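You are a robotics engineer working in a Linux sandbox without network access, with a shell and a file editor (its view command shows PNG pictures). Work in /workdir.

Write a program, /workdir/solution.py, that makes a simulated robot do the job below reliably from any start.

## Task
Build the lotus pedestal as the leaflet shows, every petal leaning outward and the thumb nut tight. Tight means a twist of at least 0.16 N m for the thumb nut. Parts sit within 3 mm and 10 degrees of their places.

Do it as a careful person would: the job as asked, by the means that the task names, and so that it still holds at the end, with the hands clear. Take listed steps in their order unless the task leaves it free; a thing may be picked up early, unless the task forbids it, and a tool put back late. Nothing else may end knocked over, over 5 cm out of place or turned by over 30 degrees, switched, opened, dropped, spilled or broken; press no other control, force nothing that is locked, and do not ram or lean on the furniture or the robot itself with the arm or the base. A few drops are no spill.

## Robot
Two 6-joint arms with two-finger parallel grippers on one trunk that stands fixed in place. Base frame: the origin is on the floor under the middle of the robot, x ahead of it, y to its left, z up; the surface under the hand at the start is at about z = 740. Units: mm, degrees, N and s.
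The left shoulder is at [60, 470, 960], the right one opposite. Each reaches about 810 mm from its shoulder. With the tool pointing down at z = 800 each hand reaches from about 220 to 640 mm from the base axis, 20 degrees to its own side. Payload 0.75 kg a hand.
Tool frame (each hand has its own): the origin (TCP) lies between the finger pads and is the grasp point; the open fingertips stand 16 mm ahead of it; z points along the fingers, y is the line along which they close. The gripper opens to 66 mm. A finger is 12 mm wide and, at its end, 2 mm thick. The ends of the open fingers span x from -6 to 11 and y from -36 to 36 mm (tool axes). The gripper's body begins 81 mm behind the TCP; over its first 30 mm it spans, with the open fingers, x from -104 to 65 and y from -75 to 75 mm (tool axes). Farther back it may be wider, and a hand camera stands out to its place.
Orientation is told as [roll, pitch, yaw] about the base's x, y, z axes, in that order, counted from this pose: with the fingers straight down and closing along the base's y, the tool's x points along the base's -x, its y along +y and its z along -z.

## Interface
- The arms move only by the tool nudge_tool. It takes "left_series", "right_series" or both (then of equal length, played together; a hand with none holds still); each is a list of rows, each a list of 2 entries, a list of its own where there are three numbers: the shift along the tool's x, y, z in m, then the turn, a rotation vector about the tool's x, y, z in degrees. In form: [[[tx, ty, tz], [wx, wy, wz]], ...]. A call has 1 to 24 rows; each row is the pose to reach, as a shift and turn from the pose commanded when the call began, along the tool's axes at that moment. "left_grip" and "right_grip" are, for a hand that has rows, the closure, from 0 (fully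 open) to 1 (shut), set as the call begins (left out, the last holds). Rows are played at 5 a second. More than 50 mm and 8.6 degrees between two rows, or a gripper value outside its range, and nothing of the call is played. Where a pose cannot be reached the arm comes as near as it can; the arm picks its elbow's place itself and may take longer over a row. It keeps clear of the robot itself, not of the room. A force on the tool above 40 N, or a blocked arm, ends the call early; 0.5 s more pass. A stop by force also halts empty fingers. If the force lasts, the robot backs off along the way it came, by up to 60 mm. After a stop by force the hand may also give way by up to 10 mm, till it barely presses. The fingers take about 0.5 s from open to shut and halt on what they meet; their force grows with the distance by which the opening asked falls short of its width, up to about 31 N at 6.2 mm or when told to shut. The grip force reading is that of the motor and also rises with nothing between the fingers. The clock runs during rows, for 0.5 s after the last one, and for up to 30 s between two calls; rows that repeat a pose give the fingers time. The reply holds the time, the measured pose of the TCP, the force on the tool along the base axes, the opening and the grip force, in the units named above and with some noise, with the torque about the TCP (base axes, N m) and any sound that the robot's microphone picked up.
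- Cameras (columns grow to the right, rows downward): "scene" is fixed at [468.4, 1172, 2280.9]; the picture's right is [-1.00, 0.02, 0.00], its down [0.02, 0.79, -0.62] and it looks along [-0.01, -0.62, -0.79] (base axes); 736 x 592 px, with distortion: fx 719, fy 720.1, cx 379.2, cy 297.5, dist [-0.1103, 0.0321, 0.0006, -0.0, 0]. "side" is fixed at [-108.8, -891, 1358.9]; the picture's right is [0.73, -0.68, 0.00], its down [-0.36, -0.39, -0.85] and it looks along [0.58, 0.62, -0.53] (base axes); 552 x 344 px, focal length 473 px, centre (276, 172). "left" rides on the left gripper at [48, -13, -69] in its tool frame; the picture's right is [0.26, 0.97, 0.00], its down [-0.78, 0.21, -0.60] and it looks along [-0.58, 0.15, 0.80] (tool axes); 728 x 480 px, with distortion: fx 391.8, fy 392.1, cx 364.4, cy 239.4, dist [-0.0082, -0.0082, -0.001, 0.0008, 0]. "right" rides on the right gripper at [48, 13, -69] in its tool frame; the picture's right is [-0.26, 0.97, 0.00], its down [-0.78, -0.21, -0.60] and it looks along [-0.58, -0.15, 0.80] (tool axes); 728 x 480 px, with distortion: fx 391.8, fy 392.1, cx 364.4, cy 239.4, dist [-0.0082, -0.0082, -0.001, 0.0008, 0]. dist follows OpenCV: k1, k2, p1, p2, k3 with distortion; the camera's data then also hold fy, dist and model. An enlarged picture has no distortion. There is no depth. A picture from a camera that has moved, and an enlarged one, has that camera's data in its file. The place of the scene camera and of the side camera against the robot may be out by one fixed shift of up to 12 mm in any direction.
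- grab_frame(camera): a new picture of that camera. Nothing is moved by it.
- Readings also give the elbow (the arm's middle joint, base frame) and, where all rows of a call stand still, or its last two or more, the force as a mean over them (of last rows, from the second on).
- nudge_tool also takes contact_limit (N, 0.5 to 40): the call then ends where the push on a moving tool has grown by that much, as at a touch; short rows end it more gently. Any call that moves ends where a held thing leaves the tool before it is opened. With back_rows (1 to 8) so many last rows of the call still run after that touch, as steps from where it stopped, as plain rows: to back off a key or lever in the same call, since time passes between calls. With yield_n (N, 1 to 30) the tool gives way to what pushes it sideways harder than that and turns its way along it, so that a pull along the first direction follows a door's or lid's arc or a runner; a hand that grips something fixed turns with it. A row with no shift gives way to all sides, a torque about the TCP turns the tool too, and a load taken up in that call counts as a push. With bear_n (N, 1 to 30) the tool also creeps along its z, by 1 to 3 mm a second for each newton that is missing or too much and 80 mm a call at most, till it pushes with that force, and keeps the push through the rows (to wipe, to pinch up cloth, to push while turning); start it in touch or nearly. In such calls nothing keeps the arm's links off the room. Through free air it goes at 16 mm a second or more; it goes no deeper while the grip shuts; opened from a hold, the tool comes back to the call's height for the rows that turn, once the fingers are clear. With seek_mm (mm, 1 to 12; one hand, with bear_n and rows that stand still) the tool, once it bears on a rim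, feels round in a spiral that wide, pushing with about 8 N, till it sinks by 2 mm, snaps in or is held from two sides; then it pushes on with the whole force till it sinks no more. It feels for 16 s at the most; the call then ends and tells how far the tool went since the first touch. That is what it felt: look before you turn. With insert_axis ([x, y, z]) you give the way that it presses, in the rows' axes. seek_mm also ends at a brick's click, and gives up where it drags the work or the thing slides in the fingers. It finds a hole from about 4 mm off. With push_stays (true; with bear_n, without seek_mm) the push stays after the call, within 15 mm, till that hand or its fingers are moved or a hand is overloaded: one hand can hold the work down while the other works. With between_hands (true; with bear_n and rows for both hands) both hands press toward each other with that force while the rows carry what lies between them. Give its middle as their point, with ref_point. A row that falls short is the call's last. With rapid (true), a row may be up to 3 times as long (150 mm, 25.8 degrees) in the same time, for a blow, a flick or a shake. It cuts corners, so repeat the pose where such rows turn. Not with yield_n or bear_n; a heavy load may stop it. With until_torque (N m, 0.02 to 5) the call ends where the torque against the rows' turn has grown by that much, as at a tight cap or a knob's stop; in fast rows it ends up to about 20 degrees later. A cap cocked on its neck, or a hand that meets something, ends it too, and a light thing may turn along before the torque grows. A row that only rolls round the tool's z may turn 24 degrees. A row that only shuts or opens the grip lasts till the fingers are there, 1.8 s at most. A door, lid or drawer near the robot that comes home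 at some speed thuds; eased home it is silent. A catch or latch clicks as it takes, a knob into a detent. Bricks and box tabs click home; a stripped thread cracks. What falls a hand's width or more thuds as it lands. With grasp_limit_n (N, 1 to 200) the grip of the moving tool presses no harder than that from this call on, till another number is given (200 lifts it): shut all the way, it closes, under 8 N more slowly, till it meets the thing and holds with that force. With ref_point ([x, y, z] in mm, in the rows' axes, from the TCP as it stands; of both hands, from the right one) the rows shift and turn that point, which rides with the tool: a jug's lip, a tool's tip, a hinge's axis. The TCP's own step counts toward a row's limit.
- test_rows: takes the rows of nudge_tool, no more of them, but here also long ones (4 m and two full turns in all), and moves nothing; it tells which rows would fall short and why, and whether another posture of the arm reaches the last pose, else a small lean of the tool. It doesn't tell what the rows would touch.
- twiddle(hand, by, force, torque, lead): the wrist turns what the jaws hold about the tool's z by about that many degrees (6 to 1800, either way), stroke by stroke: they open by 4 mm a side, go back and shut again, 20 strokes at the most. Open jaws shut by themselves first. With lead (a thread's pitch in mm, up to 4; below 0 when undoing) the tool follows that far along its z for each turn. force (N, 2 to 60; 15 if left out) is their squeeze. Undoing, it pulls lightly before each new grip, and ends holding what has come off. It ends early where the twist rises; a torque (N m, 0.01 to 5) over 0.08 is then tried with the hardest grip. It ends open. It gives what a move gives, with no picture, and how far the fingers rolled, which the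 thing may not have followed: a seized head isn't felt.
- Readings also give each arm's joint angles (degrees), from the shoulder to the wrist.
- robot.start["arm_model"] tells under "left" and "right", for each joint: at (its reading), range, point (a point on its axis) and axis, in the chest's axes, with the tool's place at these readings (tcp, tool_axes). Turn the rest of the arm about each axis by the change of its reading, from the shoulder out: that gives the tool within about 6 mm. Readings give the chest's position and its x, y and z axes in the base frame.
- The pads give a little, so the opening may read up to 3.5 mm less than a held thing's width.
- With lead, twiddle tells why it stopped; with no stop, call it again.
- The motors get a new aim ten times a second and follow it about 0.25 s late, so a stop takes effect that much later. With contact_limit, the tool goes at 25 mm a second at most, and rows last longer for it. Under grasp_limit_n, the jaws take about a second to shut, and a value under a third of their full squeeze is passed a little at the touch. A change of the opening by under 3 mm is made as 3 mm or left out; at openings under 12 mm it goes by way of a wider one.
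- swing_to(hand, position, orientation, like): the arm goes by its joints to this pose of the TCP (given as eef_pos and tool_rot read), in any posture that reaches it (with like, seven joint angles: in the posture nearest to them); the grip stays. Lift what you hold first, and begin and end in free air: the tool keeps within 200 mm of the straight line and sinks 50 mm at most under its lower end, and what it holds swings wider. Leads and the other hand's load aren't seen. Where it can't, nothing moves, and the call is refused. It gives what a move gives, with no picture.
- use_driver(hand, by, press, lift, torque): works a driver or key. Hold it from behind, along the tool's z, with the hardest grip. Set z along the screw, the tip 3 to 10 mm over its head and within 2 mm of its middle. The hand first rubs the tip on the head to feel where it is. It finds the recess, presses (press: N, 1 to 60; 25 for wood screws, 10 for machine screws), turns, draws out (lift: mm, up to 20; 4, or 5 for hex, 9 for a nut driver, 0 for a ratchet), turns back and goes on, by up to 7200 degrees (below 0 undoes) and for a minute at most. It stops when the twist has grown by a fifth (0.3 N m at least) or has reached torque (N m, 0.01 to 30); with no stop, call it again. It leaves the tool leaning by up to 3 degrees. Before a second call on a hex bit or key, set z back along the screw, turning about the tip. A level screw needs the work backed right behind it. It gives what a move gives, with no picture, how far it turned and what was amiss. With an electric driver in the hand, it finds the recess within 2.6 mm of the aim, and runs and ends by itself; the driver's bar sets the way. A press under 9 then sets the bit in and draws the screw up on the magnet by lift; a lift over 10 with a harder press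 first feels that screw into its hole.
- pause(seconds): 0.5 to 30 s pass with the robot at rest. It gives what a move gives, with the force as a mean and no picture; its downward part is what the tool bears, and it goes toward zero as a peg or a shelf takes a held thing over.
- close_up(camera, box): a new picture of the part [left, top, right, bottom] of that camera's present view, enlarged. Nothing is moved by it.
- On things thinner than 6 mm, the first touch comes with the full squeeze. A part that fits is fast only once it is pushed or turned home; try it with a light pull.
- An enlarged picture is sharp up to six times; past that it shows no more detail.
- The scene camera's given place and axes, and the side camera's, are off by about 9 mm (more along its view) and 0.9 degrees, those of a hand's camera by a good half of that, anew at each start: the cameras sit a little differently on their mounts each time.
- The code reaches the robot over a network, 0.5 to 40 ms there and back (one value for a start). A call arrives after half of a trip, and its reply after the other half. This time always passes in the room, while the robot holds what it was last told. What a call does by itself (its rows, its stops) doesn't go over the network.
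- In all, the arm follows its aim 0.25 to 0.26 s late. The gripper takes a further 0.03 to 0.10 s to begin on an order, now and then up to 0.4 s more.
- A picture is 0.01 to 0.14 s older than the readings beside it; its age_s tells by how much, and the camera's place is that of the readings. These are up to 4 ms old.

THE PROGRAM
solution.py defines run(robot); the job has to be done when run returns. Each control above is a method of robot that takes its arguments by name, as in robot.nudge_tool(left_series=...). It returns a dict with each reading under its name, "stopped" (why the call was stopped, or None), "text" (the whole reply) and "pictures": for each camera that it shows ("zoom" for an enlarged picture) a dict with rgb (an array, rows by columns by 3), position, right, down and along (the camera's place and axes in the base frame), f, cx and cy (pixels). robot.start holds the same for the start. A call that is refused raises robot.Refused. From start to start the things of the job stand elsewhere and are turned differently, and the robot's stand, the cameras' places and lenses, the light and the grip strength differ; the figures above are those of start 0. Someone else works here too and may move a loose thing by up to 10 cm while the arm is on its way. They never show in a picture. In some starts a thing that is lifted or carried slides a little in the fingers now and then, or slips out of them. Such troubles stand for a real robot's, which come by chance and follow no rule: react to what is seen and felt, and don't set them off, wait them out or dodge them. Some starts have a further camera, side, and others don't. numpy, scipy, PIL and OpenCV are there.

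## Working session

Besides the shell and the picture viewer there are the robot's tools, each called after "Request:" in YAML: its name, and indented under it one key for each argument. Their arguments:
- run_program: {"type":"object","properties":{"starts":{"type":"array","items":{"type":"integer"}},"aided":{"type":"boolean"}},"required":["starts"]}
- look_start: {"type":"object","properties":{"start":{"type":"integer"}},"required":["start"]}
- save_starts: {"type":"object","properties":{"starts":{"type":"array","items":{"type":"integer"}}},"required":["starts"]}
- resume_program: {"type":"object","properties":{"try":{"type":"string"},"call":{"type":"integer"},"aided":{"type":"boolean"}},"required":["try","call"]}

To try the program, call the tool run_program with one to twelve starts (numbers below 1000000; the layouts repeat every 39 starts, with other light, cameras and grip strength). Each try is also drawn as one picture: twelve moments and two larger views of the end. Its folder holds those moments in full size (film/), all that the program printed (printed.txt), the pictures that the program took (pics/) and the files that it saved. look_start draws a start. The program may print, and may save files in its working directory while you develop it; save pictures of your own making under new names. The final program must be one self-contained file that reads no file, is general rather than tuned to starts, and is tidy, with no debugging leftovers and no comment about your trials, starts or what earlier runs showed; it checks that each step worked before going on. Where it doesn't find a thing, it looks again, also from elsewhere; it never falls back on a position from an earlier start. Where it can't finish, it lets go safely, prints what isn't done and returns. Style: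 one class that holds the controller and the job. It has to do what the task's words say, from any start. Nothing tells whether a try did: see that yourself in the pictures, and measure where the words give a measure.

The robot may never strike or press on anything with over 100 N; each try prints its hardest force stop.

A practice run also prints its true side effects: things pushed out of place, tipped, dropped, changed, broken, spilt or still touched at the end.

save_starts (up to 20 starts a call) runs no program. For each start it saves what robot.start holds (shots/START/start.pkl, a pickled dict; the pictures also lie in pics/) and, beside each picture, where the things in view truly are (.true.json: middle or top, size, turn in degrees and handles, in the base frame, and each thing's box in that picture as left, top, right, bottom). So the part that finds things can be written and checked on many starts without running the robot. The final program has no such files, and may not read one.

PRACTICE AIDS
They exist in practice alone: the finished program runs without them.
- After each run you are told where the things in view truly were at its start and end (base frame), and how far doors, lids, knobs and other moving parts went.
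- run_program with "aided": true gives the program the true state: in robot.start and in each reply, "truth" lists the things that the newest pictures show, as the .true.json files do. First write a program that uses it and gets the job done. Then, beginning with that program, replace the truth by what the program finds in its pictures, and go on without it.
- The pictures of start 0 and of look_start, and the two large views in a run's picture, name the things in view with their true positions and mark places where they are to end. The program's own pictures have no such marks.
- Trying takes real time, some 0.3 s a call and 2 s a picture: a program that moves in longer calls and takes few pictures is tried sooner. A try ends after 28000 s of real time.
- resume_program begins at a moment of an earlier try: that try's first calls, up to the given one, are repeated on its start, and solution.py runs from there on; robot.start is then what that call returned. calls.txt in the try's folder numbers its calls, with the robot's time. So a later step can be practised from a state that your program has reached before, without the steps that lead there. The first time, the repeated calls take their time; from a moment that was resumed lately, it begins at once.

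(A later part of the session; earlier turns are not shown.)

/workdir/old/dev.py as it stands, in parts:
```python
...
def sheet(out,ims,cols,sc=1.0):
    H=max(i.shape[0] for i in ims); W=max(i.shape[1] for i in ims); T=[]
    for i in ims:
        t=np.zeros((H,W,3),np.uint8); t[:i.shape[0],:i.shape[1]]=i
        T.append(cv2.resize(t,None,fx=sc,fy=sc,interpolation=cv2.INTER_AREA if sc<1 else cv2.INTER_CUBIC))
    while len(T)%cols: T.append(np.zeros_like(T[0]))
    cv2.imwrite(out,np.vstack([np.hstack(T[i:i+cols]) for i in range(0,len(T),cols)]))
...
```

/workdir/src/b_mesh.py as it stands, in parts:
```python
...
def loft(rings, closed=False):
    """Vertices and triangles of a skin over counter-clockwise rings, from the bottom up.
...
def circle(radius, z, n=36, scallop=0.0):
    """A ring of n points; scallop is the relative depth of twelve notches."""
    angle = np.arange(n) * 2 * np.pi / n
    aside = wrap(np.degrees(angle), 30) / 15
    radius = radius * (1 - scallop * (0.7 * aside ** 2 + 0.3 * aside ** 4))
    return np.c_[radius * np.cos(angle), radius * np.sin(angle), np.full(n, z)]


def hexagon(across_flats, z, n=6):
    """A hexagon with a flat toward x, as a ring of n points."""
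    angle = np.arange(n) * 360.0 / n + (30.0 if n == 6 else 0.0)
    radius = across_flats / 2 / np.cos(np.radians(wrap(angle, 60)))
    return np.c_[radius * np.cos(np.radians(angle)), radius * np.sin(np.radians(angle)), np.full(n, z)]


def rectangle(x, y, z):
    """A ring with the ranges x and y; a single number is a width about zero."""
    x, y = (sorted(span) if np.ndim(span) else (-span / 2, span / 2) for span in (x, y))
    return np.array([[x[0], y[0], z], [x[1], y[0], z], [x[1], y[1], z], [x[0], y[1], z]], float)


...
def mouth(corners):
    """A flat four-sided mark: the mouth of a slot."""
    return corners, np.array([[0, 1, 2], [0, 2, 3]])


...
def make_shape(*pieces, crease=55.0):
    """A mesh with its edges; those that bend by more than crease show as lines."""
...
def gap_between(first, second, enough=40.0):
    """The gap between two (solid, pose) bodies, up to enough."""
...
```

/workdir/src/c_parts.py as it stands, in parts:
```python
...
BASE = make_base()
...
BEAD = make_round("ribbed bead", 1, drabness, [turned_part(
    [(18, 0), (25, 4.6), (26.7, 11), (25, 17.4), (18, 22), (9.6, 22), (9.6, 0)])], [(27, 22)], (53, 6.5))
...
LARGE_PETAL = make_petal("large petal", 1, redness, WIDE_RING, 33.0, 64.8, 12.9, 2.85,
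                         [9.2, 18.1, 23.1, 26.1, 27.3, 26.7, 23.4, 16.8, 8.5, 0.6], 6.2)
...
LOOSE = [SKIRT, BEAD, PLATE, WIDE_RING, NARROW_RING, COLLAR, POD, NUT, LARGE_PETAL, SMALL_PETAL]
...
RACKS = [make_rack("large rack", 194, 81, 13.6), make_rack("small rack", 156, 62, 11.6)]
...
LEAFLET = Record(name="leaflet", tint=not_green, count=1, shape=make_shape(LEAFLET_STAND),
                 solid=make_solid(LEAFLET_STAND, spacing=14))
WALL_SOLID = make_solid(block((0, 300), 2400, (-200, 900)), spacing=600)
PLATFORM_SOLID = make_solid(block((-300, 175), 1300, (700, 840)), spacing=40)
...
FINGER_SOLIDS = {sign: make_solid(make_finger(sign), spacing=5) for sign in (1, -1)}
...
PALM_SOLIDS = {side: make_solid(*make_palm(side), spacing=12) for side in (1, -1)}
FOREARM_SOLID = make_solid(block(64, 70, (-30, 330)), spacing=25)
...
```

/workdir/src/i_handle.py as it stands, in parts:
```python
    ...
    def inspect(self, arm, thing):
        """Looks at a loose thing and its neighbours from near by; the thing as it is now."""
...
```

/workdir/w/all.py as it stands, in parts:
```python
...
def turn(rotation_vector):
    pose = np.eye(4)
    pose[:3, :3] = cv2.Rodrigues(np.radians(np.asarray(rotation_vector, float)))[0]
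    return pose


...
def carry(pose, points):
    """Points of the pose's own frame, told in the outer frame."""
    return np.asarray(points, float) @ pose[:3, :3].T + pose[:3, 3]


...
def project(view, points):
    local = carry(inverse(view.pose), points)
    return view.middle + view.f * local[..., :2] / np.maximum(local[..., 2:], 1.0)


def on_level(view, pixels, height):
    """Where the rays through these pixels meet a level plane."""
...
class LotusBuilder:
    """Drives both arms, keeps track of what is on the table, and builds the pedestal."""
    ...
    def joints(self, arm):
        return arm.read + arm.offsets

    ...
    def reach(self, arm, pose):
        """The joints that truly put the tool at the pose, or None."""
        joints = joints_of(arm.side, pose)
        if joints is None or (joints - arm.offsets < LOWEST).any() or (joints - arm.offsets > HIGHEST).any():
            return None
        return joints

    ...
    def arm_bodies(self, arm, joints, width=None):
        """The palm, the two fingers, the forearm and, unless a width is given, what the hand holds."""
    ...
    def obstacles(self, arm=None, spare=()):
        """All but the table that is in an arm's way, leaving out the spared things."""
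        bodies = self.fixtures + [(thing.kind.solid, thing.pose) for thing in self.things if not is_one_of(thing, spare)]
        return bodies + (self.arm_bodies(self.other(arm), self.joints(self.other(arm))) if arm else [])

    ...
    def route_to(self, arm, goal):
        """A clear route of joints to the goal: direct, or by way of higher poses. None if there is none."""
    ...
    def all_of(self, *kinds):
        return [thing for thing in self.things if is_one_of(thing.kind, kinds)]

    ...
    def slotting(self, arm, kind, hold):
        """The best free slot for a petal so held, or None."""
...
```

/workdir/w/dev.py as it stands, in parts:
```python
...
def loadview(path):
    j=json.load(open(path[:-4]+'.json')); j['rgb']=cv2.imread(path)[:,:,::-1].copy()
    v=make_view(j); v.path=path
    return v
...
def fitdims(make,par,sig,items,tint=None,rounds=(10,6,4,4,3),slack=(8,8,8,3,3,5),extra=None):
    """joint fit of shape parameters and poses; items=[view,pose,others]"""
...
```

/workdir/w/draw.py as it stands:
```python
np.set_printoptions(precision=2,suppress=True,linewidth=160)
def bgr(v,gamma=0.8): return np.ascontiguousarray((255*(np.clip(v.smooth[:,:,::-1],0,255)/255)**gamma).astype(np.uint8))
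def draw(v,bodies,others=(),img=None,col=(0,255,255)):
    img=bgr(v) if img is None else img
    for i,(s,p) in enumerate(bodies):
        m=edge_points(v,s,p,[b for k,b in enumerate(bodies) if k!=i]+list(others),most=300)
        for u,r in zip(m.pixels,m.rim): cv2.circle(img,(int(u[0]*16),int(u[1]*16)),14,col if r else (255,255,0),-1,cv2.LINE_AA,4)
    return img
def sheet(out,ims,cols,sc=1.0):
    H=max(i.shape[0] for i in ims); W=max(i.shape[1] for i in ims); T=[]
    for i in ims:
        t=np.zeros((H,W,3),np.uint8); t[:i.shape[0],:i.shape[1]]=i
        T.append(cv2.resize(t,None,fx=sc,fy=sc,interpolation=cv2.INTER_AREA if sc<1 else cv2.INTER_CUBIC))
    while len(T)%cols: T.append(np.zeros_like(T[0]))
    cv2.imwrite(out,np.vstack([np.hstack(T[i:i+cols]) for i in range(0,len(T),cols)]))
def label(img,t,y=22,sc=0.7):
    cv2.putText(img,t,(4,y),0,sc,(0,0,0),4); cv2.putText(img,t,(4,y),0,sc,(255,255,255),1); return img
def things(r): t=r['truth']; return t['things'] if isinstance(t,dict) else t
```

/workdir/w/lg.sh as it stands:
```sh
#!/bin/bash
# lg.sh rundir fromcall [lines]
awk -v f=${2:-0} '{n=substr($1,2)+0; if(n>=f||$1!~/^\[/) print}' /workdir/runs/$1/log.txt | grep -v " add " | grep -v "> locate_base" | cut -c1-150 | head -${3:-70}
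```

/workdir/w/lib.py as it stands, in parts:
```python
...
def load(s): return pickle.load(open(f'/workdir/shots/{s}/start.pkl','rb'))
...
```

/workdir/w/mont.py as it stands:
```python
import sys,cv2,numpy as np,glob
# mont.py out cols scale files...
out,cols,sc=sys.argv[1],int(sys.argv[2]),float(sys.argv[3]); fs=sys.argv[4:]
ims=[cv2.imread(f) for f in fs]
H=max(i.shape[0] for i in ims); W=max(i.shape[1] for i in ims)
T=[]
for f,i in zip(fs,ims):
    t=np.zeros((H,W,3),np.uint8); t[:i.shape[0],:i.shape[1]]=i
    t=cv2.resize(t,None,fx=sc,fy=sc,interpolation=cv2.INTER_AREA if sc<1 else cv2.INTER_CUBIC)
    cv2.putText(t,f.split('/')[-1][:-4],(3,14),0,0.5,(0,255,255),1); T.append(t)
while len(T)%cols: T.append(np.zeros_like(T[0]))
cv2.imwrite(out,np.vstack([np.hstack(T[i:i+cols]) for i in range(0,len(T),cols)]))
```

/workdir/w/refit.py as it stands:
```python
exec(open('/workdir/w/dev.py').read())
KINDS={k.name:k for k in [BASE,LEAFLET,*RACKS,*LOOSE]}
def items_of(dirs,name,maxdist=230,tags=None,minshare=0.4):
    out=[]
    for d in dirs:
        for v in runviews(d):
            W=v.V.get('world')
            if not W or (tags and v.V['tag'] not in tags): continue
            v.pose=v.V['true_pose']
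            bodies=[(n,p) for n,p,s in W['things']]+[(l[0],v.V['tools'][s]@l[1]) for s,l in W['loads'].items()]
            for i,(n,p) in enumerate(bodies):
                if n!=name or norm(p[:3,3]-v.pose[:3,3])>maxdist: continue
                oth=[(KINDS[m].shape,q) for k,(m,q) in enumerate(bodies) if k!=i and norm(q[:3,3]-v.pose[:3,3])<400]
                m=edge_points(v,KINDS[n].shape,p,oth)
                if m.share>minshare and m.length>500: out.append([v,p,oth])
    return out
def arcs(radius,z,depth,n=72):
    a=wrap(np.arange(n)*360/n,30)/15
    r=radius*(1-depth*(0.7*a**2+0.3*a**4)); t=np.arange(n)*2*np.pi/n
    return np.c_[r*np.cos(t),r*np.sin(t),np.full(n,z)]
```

Request:
run_program:
  starts: [0,1,2,3]
  aided: true

```text
start 0: the program ran to its end; ended at 326 s after 232 calls; force stops 0; side effects: lotus large is still touched; picture: runs/013_start0/film.png
truly, at the start (base frame, mm): pedestal base middle [421.0, -49.0, 844.0], turned 85.0 degrees; petal skirt middle [459.0, 117.0, 755.0], turned -80.0 degrees; ribbed bead middle [318.0, 150.0, 751.0], turned -112.0 degrees; flower plate middle [428.0, -215.0, 748.0], turned -106.0 degrees; wide petal ring middle [460.0, -337.0, 754.0], turned 94.0 degrees; narrow petal ring middle [389.0, 254.0, 753.0], turned 179.0 degrees; stamen collar middle [325.0, -241.0, 746.0], turned -163.0 degrees; seed pod middle [642.0, -602.0, 757.0], turned -84.0 degrees; large petal middle [717.0, 190.0, 746.0], turned -80.0 degrees; large petal middle [727.0, 291.0, 773.0], turned 22.0 degrees; large petal middle [385.0, 415.0, 746.0], turned 79.0 degrees; large petal middle [492.0, 269.0, 746.0], turned -12.0 degrees; large petal middle [720.0, 379.0, 746.0], turned -79.0 degrees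; large petal middle [507.0, 475.0, 746.0], turned 54.0 degrees; small petal middle [597.0, -334.0, 777.0], turned -172.0 degrees; small petal middle [461.0, -551.0, 746.0], turned -101.0 degrees
truly, at the end (base frame, mm): pedestal base middle [394.0, -60.0, 844.0], turned 85.0 degrees; petal skirt middle [395.0, -60.0, 781.0], turned -126.0 degrees; ribbed bead middle [395.0, -60.0, 807.0], turned 169.0 degrees; flower plate middle [395.0, -59.0, 826.0], turned -144.0 degrees; wide petal ring middle [394.0, -59.0, 849.0], turned 83.0 degrees; narrow petal ring middle [389.0, 254.0, 753.0], turned 179.0 degrees; stamen collar middle [325.0, -241.0, 746.0], turned -163.0 degrees; seed pod middle [642.0, -602.0, 757.0], turned -84.0 degrees; large petal middle [717.0, 190.0, 746.0], turned -80.0 degrees; large petal middle [727.0, 291.0, 773.0], turned 22.0 degrees; large petal middle [346.0, -80.0, 905.0], turned -155.0 degrees; large petal middle [492.0, 269.0, 746.0], turned -12.0 degrees; large petal middle [720.0, 379.0, 746.0], turned -79.0 degrees; large petal middle [507.0, 475.0, 746.0], turned 54.0 degrees; small petal middle [597.0, -334.0, 777.0], turned -172.0 degrees; small petal middle [461.0, -551.0, 746.0], turned -101.0 degrees
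gave up: no slot is within reach
built 4 calls 232 sim 325.9 real 535 cpu 30

start 1: the program ran to its end; ended at 313 s after 212 calls; force stops 0; side effects: lotus large is still touched; picture: runs/013_start1/film.png
truly, at the start (base frame, mm): pedestal base middle [390.0, 21.0, 844.0], turned -82.0 degrees; petal skirt middle [469.0, 263.0, 755.0], turned 95.0 degrees; ribbed bead middle [345.0, 282.0, 751.0], turned -124.0 degrees; flower plate middle [471.0, -141.0, 748.0], turned -89.0 degrees; wide petal ring middle [452.0, -293.0, 754.0], turned -88.0 degrees; narrow petal ring middle [361.0, 182.0, 753.0], turned 175.0 degrees; stamen collar middle [399.0, -430.0, 746.0], turned -173.0 degrees; seed pod middle [541.0, -507.0, 757.0], turned 174.0 degrees; large petal middle [721.0, 389.0, 746.0], turned -83.0 degrees; large petal middle [566.0, 538.0, 746.0], turned 13.0 degrees; large petal middle [385.0, 414.0, 746.0], turned 27.0 degrees; large petal middle [466.0, 401.0, 746.0], turned -94.0 degrees; large petal middle [707.0, 307.0, 746.0], turned 80.0 degrees; large petal middle [377.0, 509.0, 746.0], turned -97.0 degrees; small petal middle [528.0, -264.0, 746.0], turned 105.0 degrees; small petal middle [368.0, -209.0, 746.0], turned -104.0 degrees
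truly, at the end (base frame, mm): pedestal base middle [382.0, -42.0, 844.0], turned -82.0 degrees; petal skirt middle [383.0, -41.0, 781.0], turned 93.0 degrees; ribbed bead middle [383.0, -42.0, 807.0], turned -63.0 degrees; flower plate middle [382.0, -42.0, 826.0], turned -24.0 degrees; wide petal ring middle [382.0, -42.0, 849.0], turned -21.0 degrees; narrow petal ring middle [361.0, 182.0, 753.0], turned 175.0 degrees; stamen collar middle [399.0, -430.0, 746.0], turned -173.0 degrees; seed pod middle [541.0, -507.0, 757.0], turned 174.0 degrees; large petal middle [721.0, 389.0, 746.0], turned -83.0 degrees; large petal middle [566.0, 538.0, 746.0], turned 13.0 degrees; large petal middle [385.0, 414.0, 746.0], turned 27.0 degrees; large petal middle [466.0, 401.0, 746.0], turned -94.0 degrees; large petal middle [707.0, 307.0, 746.0], turned 80.0 degrees; large petal middle [391.0, 127.0, 923.0], turned -142.0 degrees; small petal middle [528.0, -264.0, 746.0], turned 105.0 degrees; small petal middle [368.0, -209.0, 746.0], turned -104.0 degrees
gave up: no way to the slot
built 4 calls 212 sim 313.4 real 558 cpu 63

start 2: the program ran to its end; ended at 297 s after 212 calls; force stops 0; side effects: lotus large is still touched; picture: runs/013_start2/film.png
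truly, at the start (base frame, mm): pedestal base middle [400.0, -90.0, 844.0], turned -60.0 degrees; petal skirt middle [400.0, 85.0, 755.0], turned -90.0 degrees; ribbed bead middle [404.0, 204.0, 751.0], turned 157.0 degrees; flower plate middle [400.0, -267.0, 748.0], turned -82.0 degrees; wide petal ring middle [415.0, -382.0, 754.0], turned -92.0 degrees; narrow petal ring middle [290.0, 133.0, 753.0], turned -77.0 degrees; stamen collar middle [300.0, -360.0, 746.0], turned -40.0 degrees; seed pod middle [587.0, -589.0, 757.0], turned 107.0 degrees; large petal middle [530.0, 429.0, 746.0], turned 0.0 degrees; large petal middle [662.0, 222.0, 746.0], turned -101.0 degrees; large petal middle [524.0, 174.0, 781.0], turned 180.0 degrees; large petal middle [461.0, 323.0, 746.0], turned 8.0 degrees; large petal middle [664.0, 305.0, 746.0], turned -144.0 degrees; large petal middle [350.0, 380.0, 746.0], turned -124.0 degrees; small petal middle [310.0, -516.0, 746.0], turned 18.0 degrees; small petal middle [444.0, -535.0, 746.0], turned 24.0 degrees
truly, at the end (base frame, mm): pedestal base middle [364.0, -84.0, 844.0], turned -60.0 degrees; petal skirt middle [365.0, -84.0, 781.0], turned -138.0 degrees; ribbed bead middle [364.0, -83.0, 807.0], turned 70.0 degrees; flower plate middle [364.0, -84.0, 826.0], turned 29.0 degrees; wide petal ring middle [364.0, -84.0, 849.0], turned 0.0 degrees; narrow petal ring middle [290.0, 133.0, 753.0], turned -77.0 degrees; stamen collar middle [300.0, -360.0, 746.0], turned -40.0 degrees; seed pod middle [587.0, -589.0, 757.0], turned 107.0 degrees; large petal middle [530.0, 429.0, 746.0], turned 0.0 degrees; large petal middle [662.0, 222.0, 746.0], turned -101.0 degrees; large petal middle [524.0, 174.0, 781.0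], turned 180.0 degrees; large petal middle [461.0, 323.0, 746.0], turned 8.0 degrees; large petal middle [664.0, 305.0, 746.0], turned -144.0 degrees; large petal middle [344.0, 92.0, 918.0], turned -141.0 degrees; small petal middle [310.0, -516.0, 746.0], turned 18.0 degrees; small petal middle [444.0, -535.0, 746.0], turned 24.0 degrees
gave up: no way to the slot
built 4 calls 212 sim 297.4 real 516 cpu 30

start 3: the program ran to its end; ended at 157 s after 94 calls; force stops 0; side effects: none; picture: runs/013_start3/film.png
truly, at the start (base frame, mm): pedestal base middle [368.0, 69.0, 844.0], turned 72.0 degrees; petal skirt middle [313.0, 301.0, 755.0], turned 88.0 degrees; ribbed bead middle [308.0, 444.0, 751.0], turned -25.0 degrees; flower plate middle [418.0, -106.0, 748.0], turned -92.0 degrees; wide petal ring middle [440.0, -299.0, 754.0], turned 176.0 degrees; narrow petal ring middle [432.0, 412.0, 753.0], turned 162.0 degrees; stamen collar middle [317.0, -127.0, 746.0], turned -140.0 degrees; seed pod middle [449.0, -419.0, 757.0], turned 155.0 degrees; large petal middle [507.0, 534.0, 746.0], turned -11.0 degrees; large petal middle [397.0, 595.0, 746.0], turned 89.0 degrees; large petal middle [413.0, 269.0, 746.0], turned 105.0 degrees; large petal middle [665.0, 502.0, 746.0], turned -49.0 degrees; large petal middle [665.0, 390.0, 746.0], turned -133.0 degrees; large petal middle [594.0, 324.0, 781.0], turned 180.0 degrees; small petal middle [361.0, -202.0, 746.0], turned 155.0 degrees; small petal middle [321.0, -456.0, 746.0], turned -150.0 degrees
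truly, at the end (base frame, mm): pedestal base middle [368.0, 69.0, 844.0], turned 72.0 degrees; petal skirt middle [368.0, 68.0, 781.0], turned -17.0 degrees; ribbed bead middle [308.0, 444.0, 751.0], turned -25.0 degrees; flower plate middle [418.0, -106.0, 748.0], turned -92.0 degrees; wide petal ring middle [440.0, -299.0, 754.0], turned 176.0 degrees; narrow petal ring middle [432.0, 412.0, 753.0], turned 162.0 degrees; stamen collar middle [317.0, -127.0, 746.0], turned -140.0 degrees; seed pod middle [449.0, -419.0, 757.0], turned 155.0 degrees; large petal middle [507.0, 534.0, 746.0], turned -11.0 degrees; large petal middle [397.0, 595.0, 746.0], turned 89.0 degrees; large petal middle [413.0, 269.0, 746.0], turned 105.0 degrees; large petal middle [665.0, 502.0, 746.0], turned -49.0 degrees; large petal middle [665.0, 390.0, 746.0], turned -133.0 degrees; large petal middle [594.0, 324.0, 781.0], turned 180.0 degrees; small petal middle [361.0, -202.0, 746.0], turned 155.0 degrees; small petal middle [321.0, -456.0, 746.0], turned -150.0 degrees
gave up: can't get a look at the ribbed bead
built 1 calls 94 sim 157.0 real 231 cpu 57
```

```bash
cd /workdir; w/lg.sh 013_start0 140 75; w/lg.sh 013_start1 180 30
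```

```text
[140 214s]  settle right -> 0.91
[141 216s]  lower right -> -1.74
[142 218s]  lower right -> -0.56
[143 219s]  grip right -> 50.20
[144 221s]  > confirm_seated left flower plate [0.0 0.0 78.0 0.0 0.0 -48.0]
[145 221s]   true_view view145 -> 0.65
[145 221s] > fetch wide petal ring
[145 221s]  > inspect right wide petal ring@[458.3 -334.7 738.4]
[147 224s]  plan_hub_grasp right -> {width=34 style=(25,0) cost=0.60 opening=48 room=10.00}
[147 224s]  > take right wide petal ring@[461.7 -336.4 738.7] {width=34 style=(25,0) cost=0.60 opening=48 room=10.00}
[152 229s]   settle right -> 1.72
[154 231s]   settle right -> 1.55
[155 232s]   grip right -> 32.80
[157 234s]   measure_load right -> 0.89 [0.0 0.5 -0.6 -0.3 -0.3 0.0]
[157 234s] > put_on_post right
[163 238s]  true_view view162 -> 0.64
[163 238s]  true_view view163 -> 0.00
[163 238s]  measure_load right -> 0.79 [0.5 -0.3 0.3 0.0 0.1 0.1]
[167 242s]  settle right -> 1.44
[168 244s]  lower right -> -2.02
[169 246s]  lower right -> -0.45
[170 248s]  grip right -> 44.70
[171 250s]  > confirm_seated left wide petal ring [0.0 0.0 95.0 0.0 0.0 0.0]
[172 250s]   true_view view172 -> 0.70
[172 250s] > arrange_base
[174 251s]  > shift_base right [400.0 -61.7 740.0 0.0 0.0 25.2]
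[176 253s]   true_view view176 -> 0.73
[179 256s]   settle right -> 0.18
[180 257s]   grip right -> 15.70
[183 261s]   grip right -> 35.80
[185 263s] > fetch large petal
[185 263s]  > inspect left large petal@[381.1 388.5 746.0]
[187 266s]  plan_petal_grasp left -> {width=54.51 style=(0,0,0) cost=0.09 opening=66 room=10.00}
[187 266s]  > take left large petal@[381.1 389.4 745.8] {width=54.51 style=(0,0,0) cost=0.09 opening=66 room=10.00}
[190 271s]   settle left -> 1.21
[191 272s]   settle left -> 0.99
[192 274s]   grip left -> 52.80
[194 275s]   measure_load left -> 0.80 [0.4 0.5 0.0 0.3 0.4 0.5]
[194 275s] > hand_over left
[194 275s]  meeting left -> ([367.7 77.5 992.9 65.9 114.4 27.4],{width=6.43 style=(0,180) cost=0.02})
[196 282s]  !! hand_over RuntimeError('no way to the other hand')
[196 282s] > hand_over left
[196 282s]  meeting left -> ([367.7 77.5 992.9 65.9 114.4 27.4],{width=6.43 style=(0,180) cost=0.02})
[200 290s]  measure_load left -> 0.78 [0.9 -0.4 0.3 -0.4 -0.5 0.6]
[204 294s]  settle right -> 0.38
[206 295s]  grip right -> 5.60
[207 296s]  grip left -> 64.70
[209 299s]  grip left -> 64.70
[210 299s]  measure_load right -> 0.79 [-0.5 -1.8 -0.2 1.5 0.3 -0.1]
[210 299s] > insert right
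[219 314s]  true_view view217 -> 0.67
[219 314s]  true_view view219 -> 0.69
[219 314s]  true_view view217 -> 0.76
[219 314s]  true_view view219 -> 0.73
[219 314s]  measure_load right -> 0.64 [-1.1 0.3 -2.3 -1.4 -0.1 0.8]
[223 319s]  settle right -> 0.61
[224 320s]  lower right -> -0.25
[225 320s]  true_view view225 -> 0.71
[225 320s]  measure_load right -> 0.70 [-8.5 5.6 17.5 4.8 37.1 1.9]
[226 322s]  !! insert RuntimeError('the large petal missed its slot')
[226 322s] > insert right
[228 324s]  !! insert RuntimeError('no slot is within reach')
[228 324s] > insert right
[230 325s]  !! insert RuntimeError('no slot is within reach')
[230 325s] > insert right
[232 326s]  !! insert RuntimeError('no slot is within reach')
[181 276s]  plan_petal_grasp left -> {width=54.51 style=(0,0,180) cost=0.08 opening=66 room=10.00}
[181 276s]  > take left large petal@[382.5 536.6 746.8] {width=54.51 style=(0,0,180) cost=0.08 opening=66 room=10.00}
[184 282s]   settle left -> 1.03
[186 284s]   settle left -> 1.65
[187 285s]   grip left -> 53.00
[189 287s]   measure_load left -> 0.82 [-0.7 0.1 -0.1 -3.1 -0.7 0.8]
[189 287s] > hand_over left
[189 287s]  meeting left -> ([399.5 134.0 928.9 45.1 -128.3 21.1],{width=6.43 style=(0,0) cost=0.01})
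[192 294s]  measure_load left -> 0.84 [-0.2 0.0 0.2 0.1 0.2 -0.0]
[196 298s]  settle right -> 1.99
[198 299s]  grip right -> 5.80
[199 300s]  grip left -> 64.90
[201 302s]  grip left -> 64.90
[202 302s]  measure_load right -> 0.75 [-1.4 1.8 -2.6 2.0 -0.1 -2.0]
[202 302s] > insert right
[204 307s]  !! insert RuntimeError('no way to the slot')
[204 307s] > insert right
[206 309s]  !! insert RuntimeError('no way to the slot')
[206 309s] > insert right
[208 310s]  !! insert RuntimeError('no way to the slot')
[208 310s] > insert right
[210 312s]  !! insert RuntimeError('no way to the slot')
[210 312s] > insert right
[212 313s]  !! insert RuntimeError('no way to the slot')
```

View /workdir/runs/013_start0/film.png

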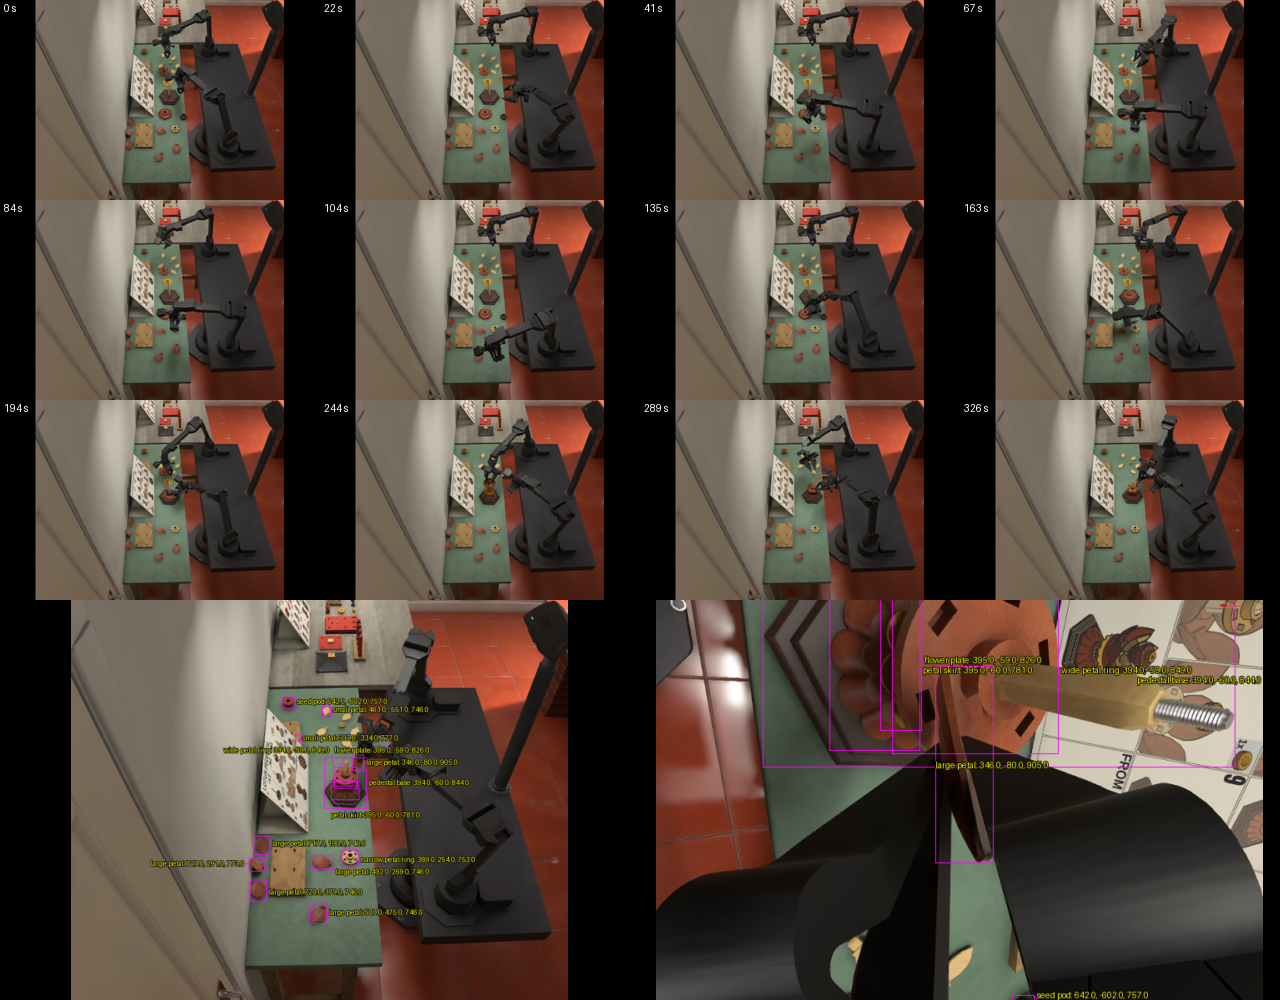

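```bash
cd /workdir/runs/013_start0; python3 ../../w/mont.py /tmp/m.png 2 1 d0200.jpg d0205.jpg d0210.jpg d0217.jpg d0219.jpg d0225.jpg; python3 - <<'EOF'
import pickle
L=pickle.load(open('log.pkl','rb'))
for e in L[212:226]:
    if 'right_eef_pos' in e: print(e['n'],e['kw'],e['right_eef_pos'],e['right_tool_rot'],e['right_ft_force'],e['right_width'],e['right_grip_force'])
EOF
```

```text
213 {'right_series': 22} [333.0, -102.5, 967.3] [29.7, -4.7, -57.6] [0.4, -0.4, 2.3] 5.6 31.4
214 {'right_series': 3} [338.2, -85.3, 920.6] [35.2, -0.1, -67.7] [0.4, 0.8, 1.6] 5.6 31.2
215 {'right_series': 2} [339.6, -85.7, 906.7] [35.4, 0.0, -67.3] [-0.9, 1.0, 1.5] 5.6 31.6
216 {'left_grip': 0.0, 'left_series': 7} [339.3, -86.6, 905.1] [35.3, -0.1, -67.3] [0.4, 1.0, 0.6] 5.6 30.8
218 {'left_grip': 0.0, 'left_series': 16} [338.9, -87.1, 904.1] [35.2, -0.2, -67.3] [-1.3, 0.7, 1.5] 5.6 31.1
220 {'right_series': 3} [339.6, -84.3, 897.2] [33.7, -0.3, -67.2] [-1.9, -3.7, 0.2] 5.6 31.3
221 {'right_series': 1} [341.0, -84.3, 897.3] [34.2, -1.0, -66.4] [-0.1, 0.9, 1.2] 5.6 31.0
222 {'right_series': 1} [339.1, -83.2, 896.8] [33.8, -0.6, -66.3] [-1.6, -3.2, 0.5] 5.6 31.2
223 {'right_series': 1} [340.0, -83.4, 897.3] [34.1, -1.0, -66.3] [-2.4, -3.2, 0.1] 5.6 31.1
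224 {'right_series': 5} [341.0, -82.7, 883.9] [34.3, -0.6, -66.9] [-0.5, -0.8, 5.8] 5.6 31.3
226 {'right_series': 5} [341.2, -83.6, 914.7] [34.0, -0.6, -66.9] [-0.2, 0.2, -3.1] 5.6 30.8
```

View /tmp/m.png

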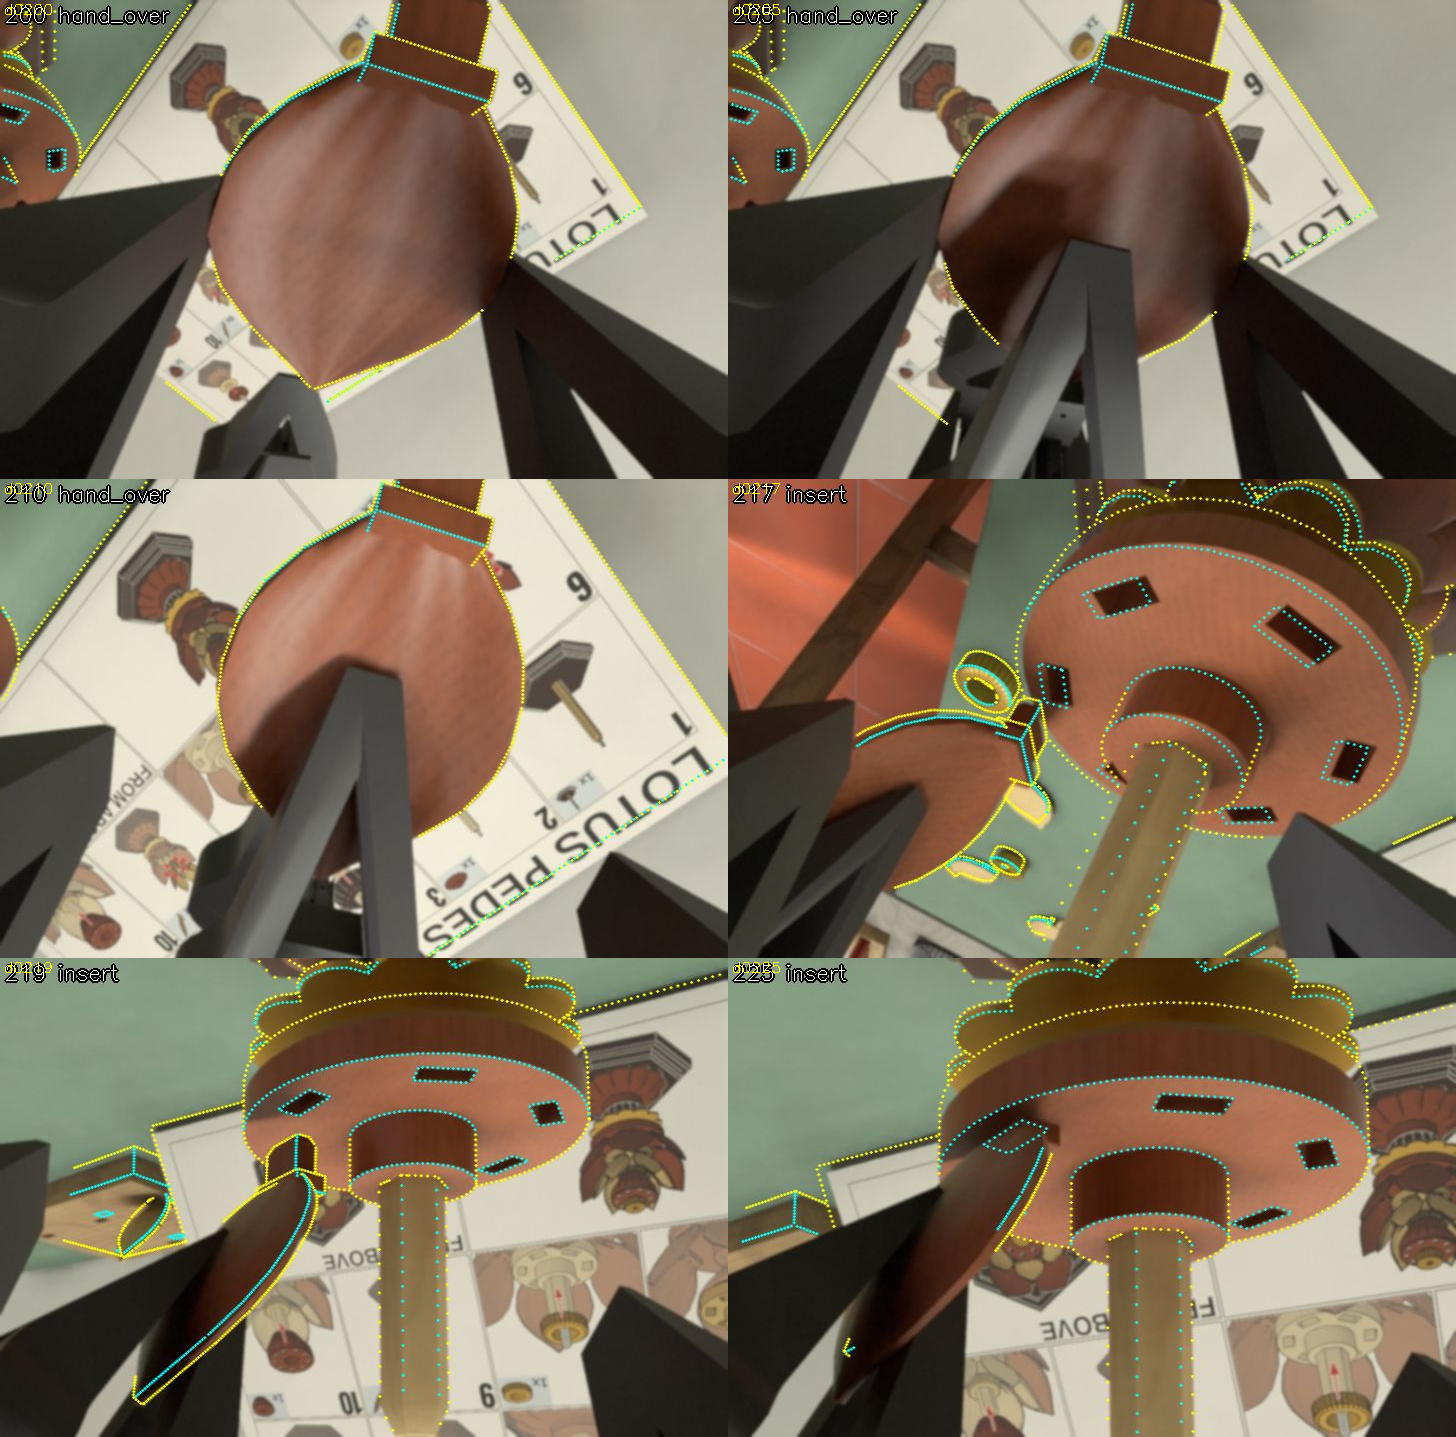

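```bash
cd /workdir; cat >> w/dev.py <<'EOF'
KINDS={k.name:k for k in [BASE,LEAFLET,*RACKS,*LOOSE]}
def restore(b,W):
    b.things=[Record(kind=KINDS[n],pose=p,seat=s,failures=0) for n,p,s in W['things']]; b.base=b.all_of(BASE)[0]; b.table,b.table_size=W['table'],W['table_size']
    b.fixtures=[(WALL_SOLID,b.table),(PLATFORM_SOLID,np.eye(4))]
    for s,a in b.arms.items():
        vars(a).update(W['arms'][s]); l=W['loads'].get(s); a.load=l and Record(kind=KINDS[l[0]],hold=l[1],width=l[2],by_faces=l[3])
def offline(d,n=None,view=None,after=False):
    """a builder with the world of a checkpoint (or of a view) and no robot"""
    D=pickle.load(open('/workdir/runs/'+d+'/views.pkl','rb'))
    W=D['checks'][n if n is not None else max(D['checks'])] if view is None else [V for V in D['views'] if V['n']==view][0]['world' if after else 'before']
    st=pickle.load(open('/workdir/shots/0/start.pkl','rb'))
    b=LotusBuilder(Record(start=st,Refused=KeyError)); restore(b,W); return b
def body_name(b,body):
    for t in b.things:
        if t.kind.solid is body[0] and t.pose is body[1]: return t.kind.name
    return {id(WALL_SOLID):'wall',id(PLATFORM_SOLID):'platform',id(FOREARM_SOLID):'forearm',id(PALM_SOLIDS[1]):'palm',id(PALM_SOLIDS[-1]):'palm',id(FINGER_SOLIDS[1]):'finger',id(FINGER_SOLIDS[-1]):'finger'}.get(id(body[0]),'load')
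def gaps(b,arm,joints,below=30):
    return sorted((round(g,1),body_name(b,x),body_name(b,o)) for x in b.arm_bodies(arm,joints) for o in b.obstacles(arm) for g in [gap_between(x,o,below)] if g<below)
EOF
cat > /tmp/a.py <<'EOF'
exec(open('/workdir/w/dev.py').read())
b=offline('013_start3'); arm=b.arms[1]
print(b.joints(arm),gaps(b,arm,b.joints(arm)))
def tr(arm,pose,**k):
    g=b.reach(arm,pose); r=b.route_to(arm,g); print('travel',g,gaps(b,arm,g),r is not None); return False
b.travel=tr
try: b.inspect(arm,b.all_of(BEAD)[0])
except RuntimeError as e: print(e)
for d in ('013_start1','013_start2'):
    b=offline(d); arm=b.arms[-1]; w=b.slotting(arm,LARGE_PETAL,arm.load.hold); g=b.reach(arm,w.pose)
    print(b.joints(arm),gaps(b,arm,b.joints(arm)),g,gaps(b,arm,g),b.joints(b.arms[1]))
EOF
python3 /tmp/a.py
```

```text
[ 75.25  46.3   82.33 -54.45  72.41 -53.83] [(-2.0, 'palm', 'platform'), (10.3, 'finger', 'petal skirt'), (10.8, 'finger', 'petal skirt'), (19.4, 'finger', 'base'), (20.4, 'finger', 'base')]
travel [  5.65  -4.09 136.28  -0.12  53.79 -14.94] [] False
travel [ 16.55  -5.02 138.28 -12.09  52.6  -24.9 ] [] False
travel [ -5.29  -4.77 137.88  11.82  52.79  -4.97] [] False
travel [ 22.46   2.07 131.95 -15.31  60.06  -6.51] [] False
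travel [ 12.67  -0.24 132.51  -5.52  57.72   6.73] [] False
travel [  5.65 -12.96 134.16  -0.11  64.77 -14.97] [] False
can't get a look at the ribbed bead
[ 67.62  45.32  55.56 -32.06  43.65 -42.23] [(22.5, 'forearm', 'finger'), (23.8, 'forearm', 'finger'), (24.7, 'palm', 'finger')] [ 59.33  12.39 108.07 -20.76  31.98 -51.66] [(16.1, 'load', 'wide petal ring'), (22.6, 'load', 'base'), (28.4, 'finger', 'base')] [ 78.74  -4.69 101.91 -22.06  54.83  69.85]
[ 70.98  33.53  77.93 -39.92  35.26 -31.37] [(19.7, 'forearm', 'finger'), (27.4, 'palm', 'finger')] [  49.14    3.14  120.62   11.23   26.5  -108.54] [(16.1, 'load', 'wide petal ring'), (22.6, 'load', 'base')] [56.62 -1.77 89.76 18.09 62.72 39.58]
```

```bash
cd /workdir; cat > /tmp/a.py <<'EOF'
exec(open('/workdir/w/dev.py').read())
ims=[]
for c in ('scene','side'):
    v=loadview(f'shots/0/pics/000_{c}.png'); im=bgr(v,0.5); im=cv2.resize(im,None,fx=1.3,fy=1.3)
    for z,col in ((840,(0,255,255)),(760,(255,255,0))):
        for x in (175,):
            P=project(v,np.array([[x,y,z] for y in range(-700,701,50)]))*1.3
            for p in P: cv2.circle(im,(int(p[0]),int(p[1])),2,col,-1)
    ims.append(im)
sheet('/tmp/m.png',ims,2)
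EOF
python3 /tmp/a.py
```

```text
(no output)
```

View /tmp/m.png

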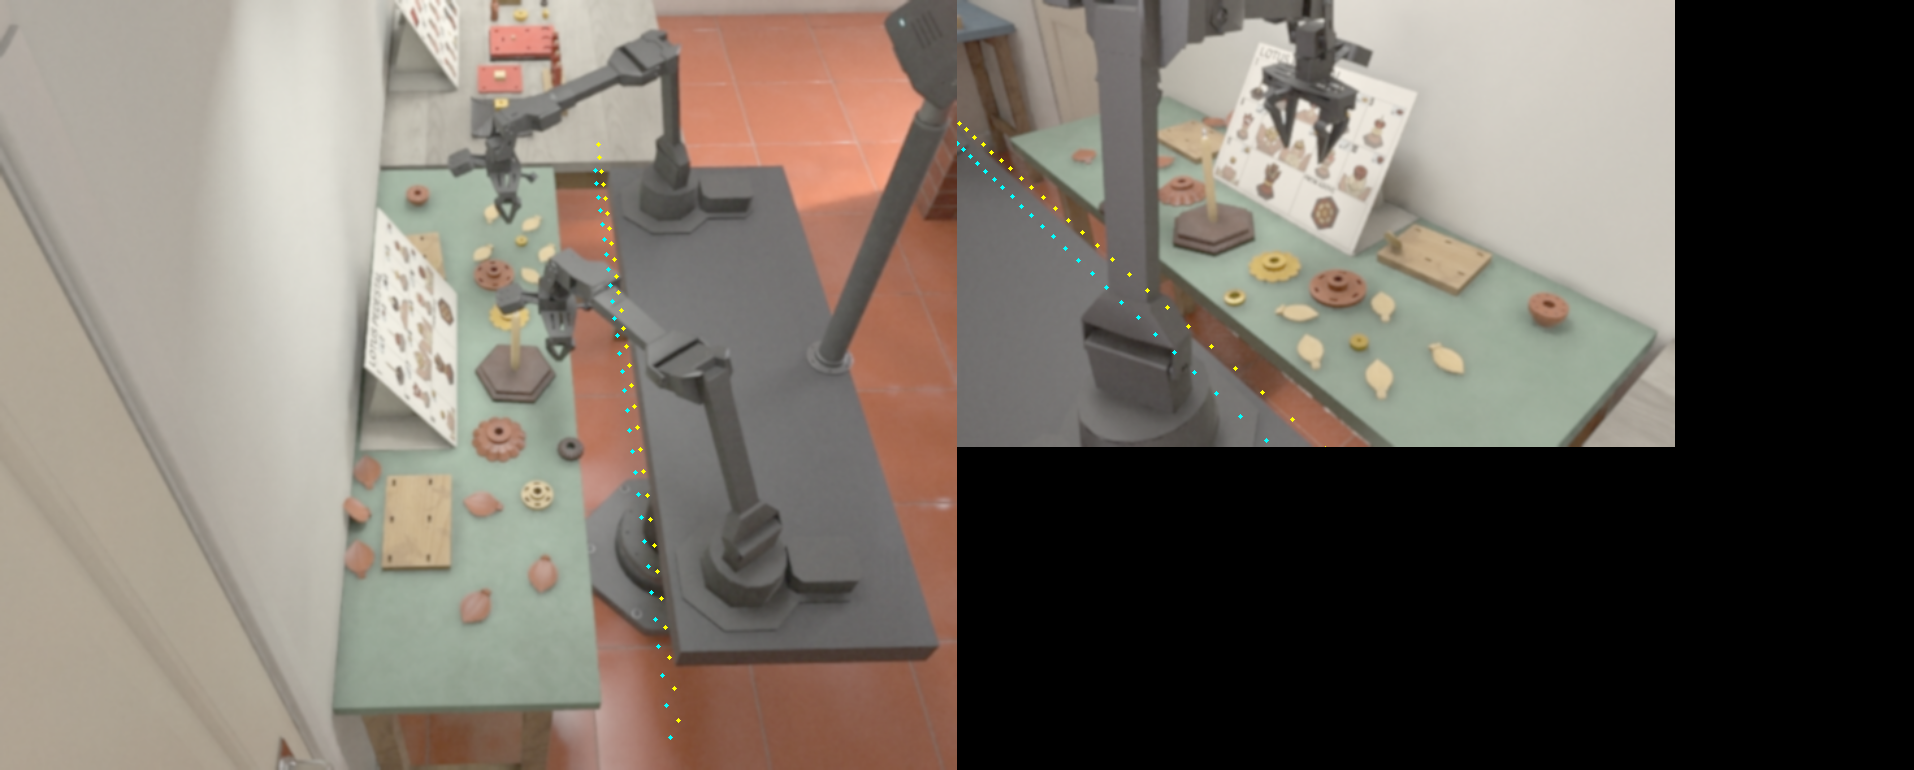

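```bash
cd /workdir; cat > /tmp/a.py <<'EOF'
exec(open('/workdir/w/dev.py').read())
v=loadview('shots/0/pics/000_scene.png'); w=loadview('shots/0/pics/000_side.png')
for z in (760,800,820,840,860):
    print(z,on_level(v,np.array([[678,652],[609,168],[937,646]])/1.3,z)[:,:2].ravel(),on_level(w,np.array([[1200-957,345],[1310-957,443],[1040-957,200]])/1.3,z)[:,:2].ravel())
cv2.imwrite('/tmp/m.png',cv2.resize(bgr(w,0.5)[100:,:330],None,fx=2.6,fy=2.6))
EOF
python3 /tmp/a.py
```

```text
760 [ 143.88  559.55  139.22 -710.04 -297.02  557.41] [ 209.52 -310.75  210.74 -537.67  210.45  249.15]
800 [ 152.41  575.66  147.88 -660.54 -276.89  573.57] [ 188.26 -349.5   189.4  -561.26  189.13  173.  ]
820 [ 156.68  583.72  152.21 -635.79 -266.82  581.65] [ 177.63 -368.88  178.73 -573.06  178.47  134.92]
840 [ 160.95  591.77  156.53 -611.04 -256.76  589.74] [ 167.   -388.26  168.06 -584.86  167.81   96.85]
860 [ 165.21  599.82  160.86 -586.29 -246.69  597.82] [ 156.37 -407.64  157.39 -596.66  157.15   58.77]
```

View /tmp/m.png

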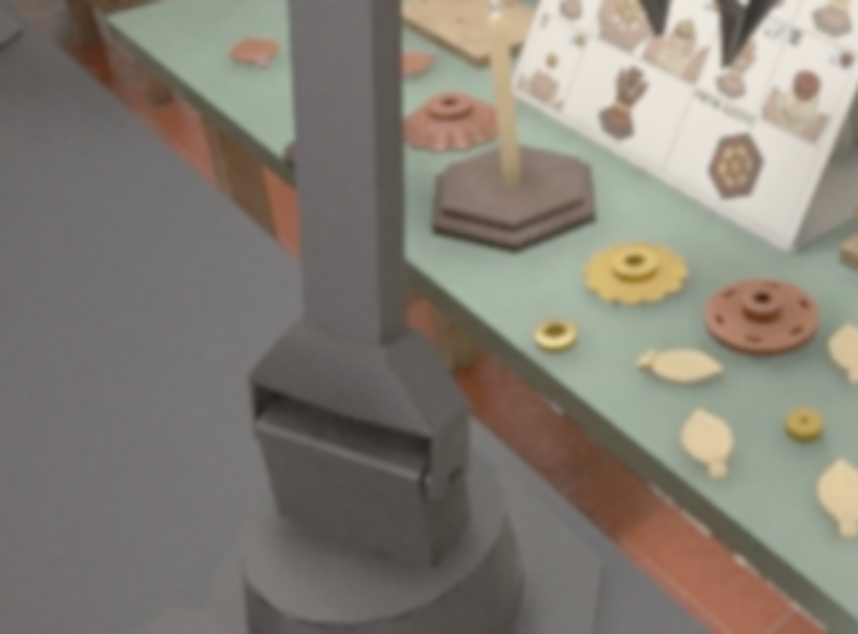

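```bash
cd /workdir; cat >> w/refit.py <<'EOF'
def ring_mesh(p,yaw):
    R,h,rh,H,af,rs,w,d,z0,r0=p
    body=loft([circle(r0,0),circle(R,z0),circle(R,h),circle(rh,h),circle(rh,H),hexagon(af,H,36),hexagon(af,0,36)],closed=True)
    return make_shape(body,*[mouth(carry(turn(Z*(yaw+60*k)),rectangle(d,w,h+0.02)+X*rs)) for k in range(6)],crease=62)
EOF
cat > /tmp/a.py <<'EOF'
exec(open('/workdir/w/refit.py').read())
it=items_of(['runs/013_start%d'%s for s in (0,1,2)],'wide petal ring',300,('take','put_on_post','insert'))[:24]; print(len(it))
make=lambda p:ring_mesh(p,0)
I=[list(x) for x in it]
par,sd,sup=fitdims(make,[46,14,17,28,16.6,36,13.6,6.5,2,42],[.2,1,1,.02,.5,1,1,1,2,3],I,rounds=(20,14,10,6,4,4),slack=(3,3,3,2,2,3)); print(par,sd,sup)
sheet('/tmp/m.png',[draw(v,[(make(par),p)],o) for v,p,o in I[:9]],3,0.7)
EOF
python3 /tmp/a.py
```

```text
12
[45.97 14.04 17.01 28.   16.51 35.93 13.59  6.41  5.04 39.93] [0.15 0.05 0.06 0.02 0.06 0.12 0.05 0.03 0.09 0.28] [0.9  0.91 0.91 0.9  0.93 0.89 0.9  0.89 0.92 0.89 0.88 0.88]
```

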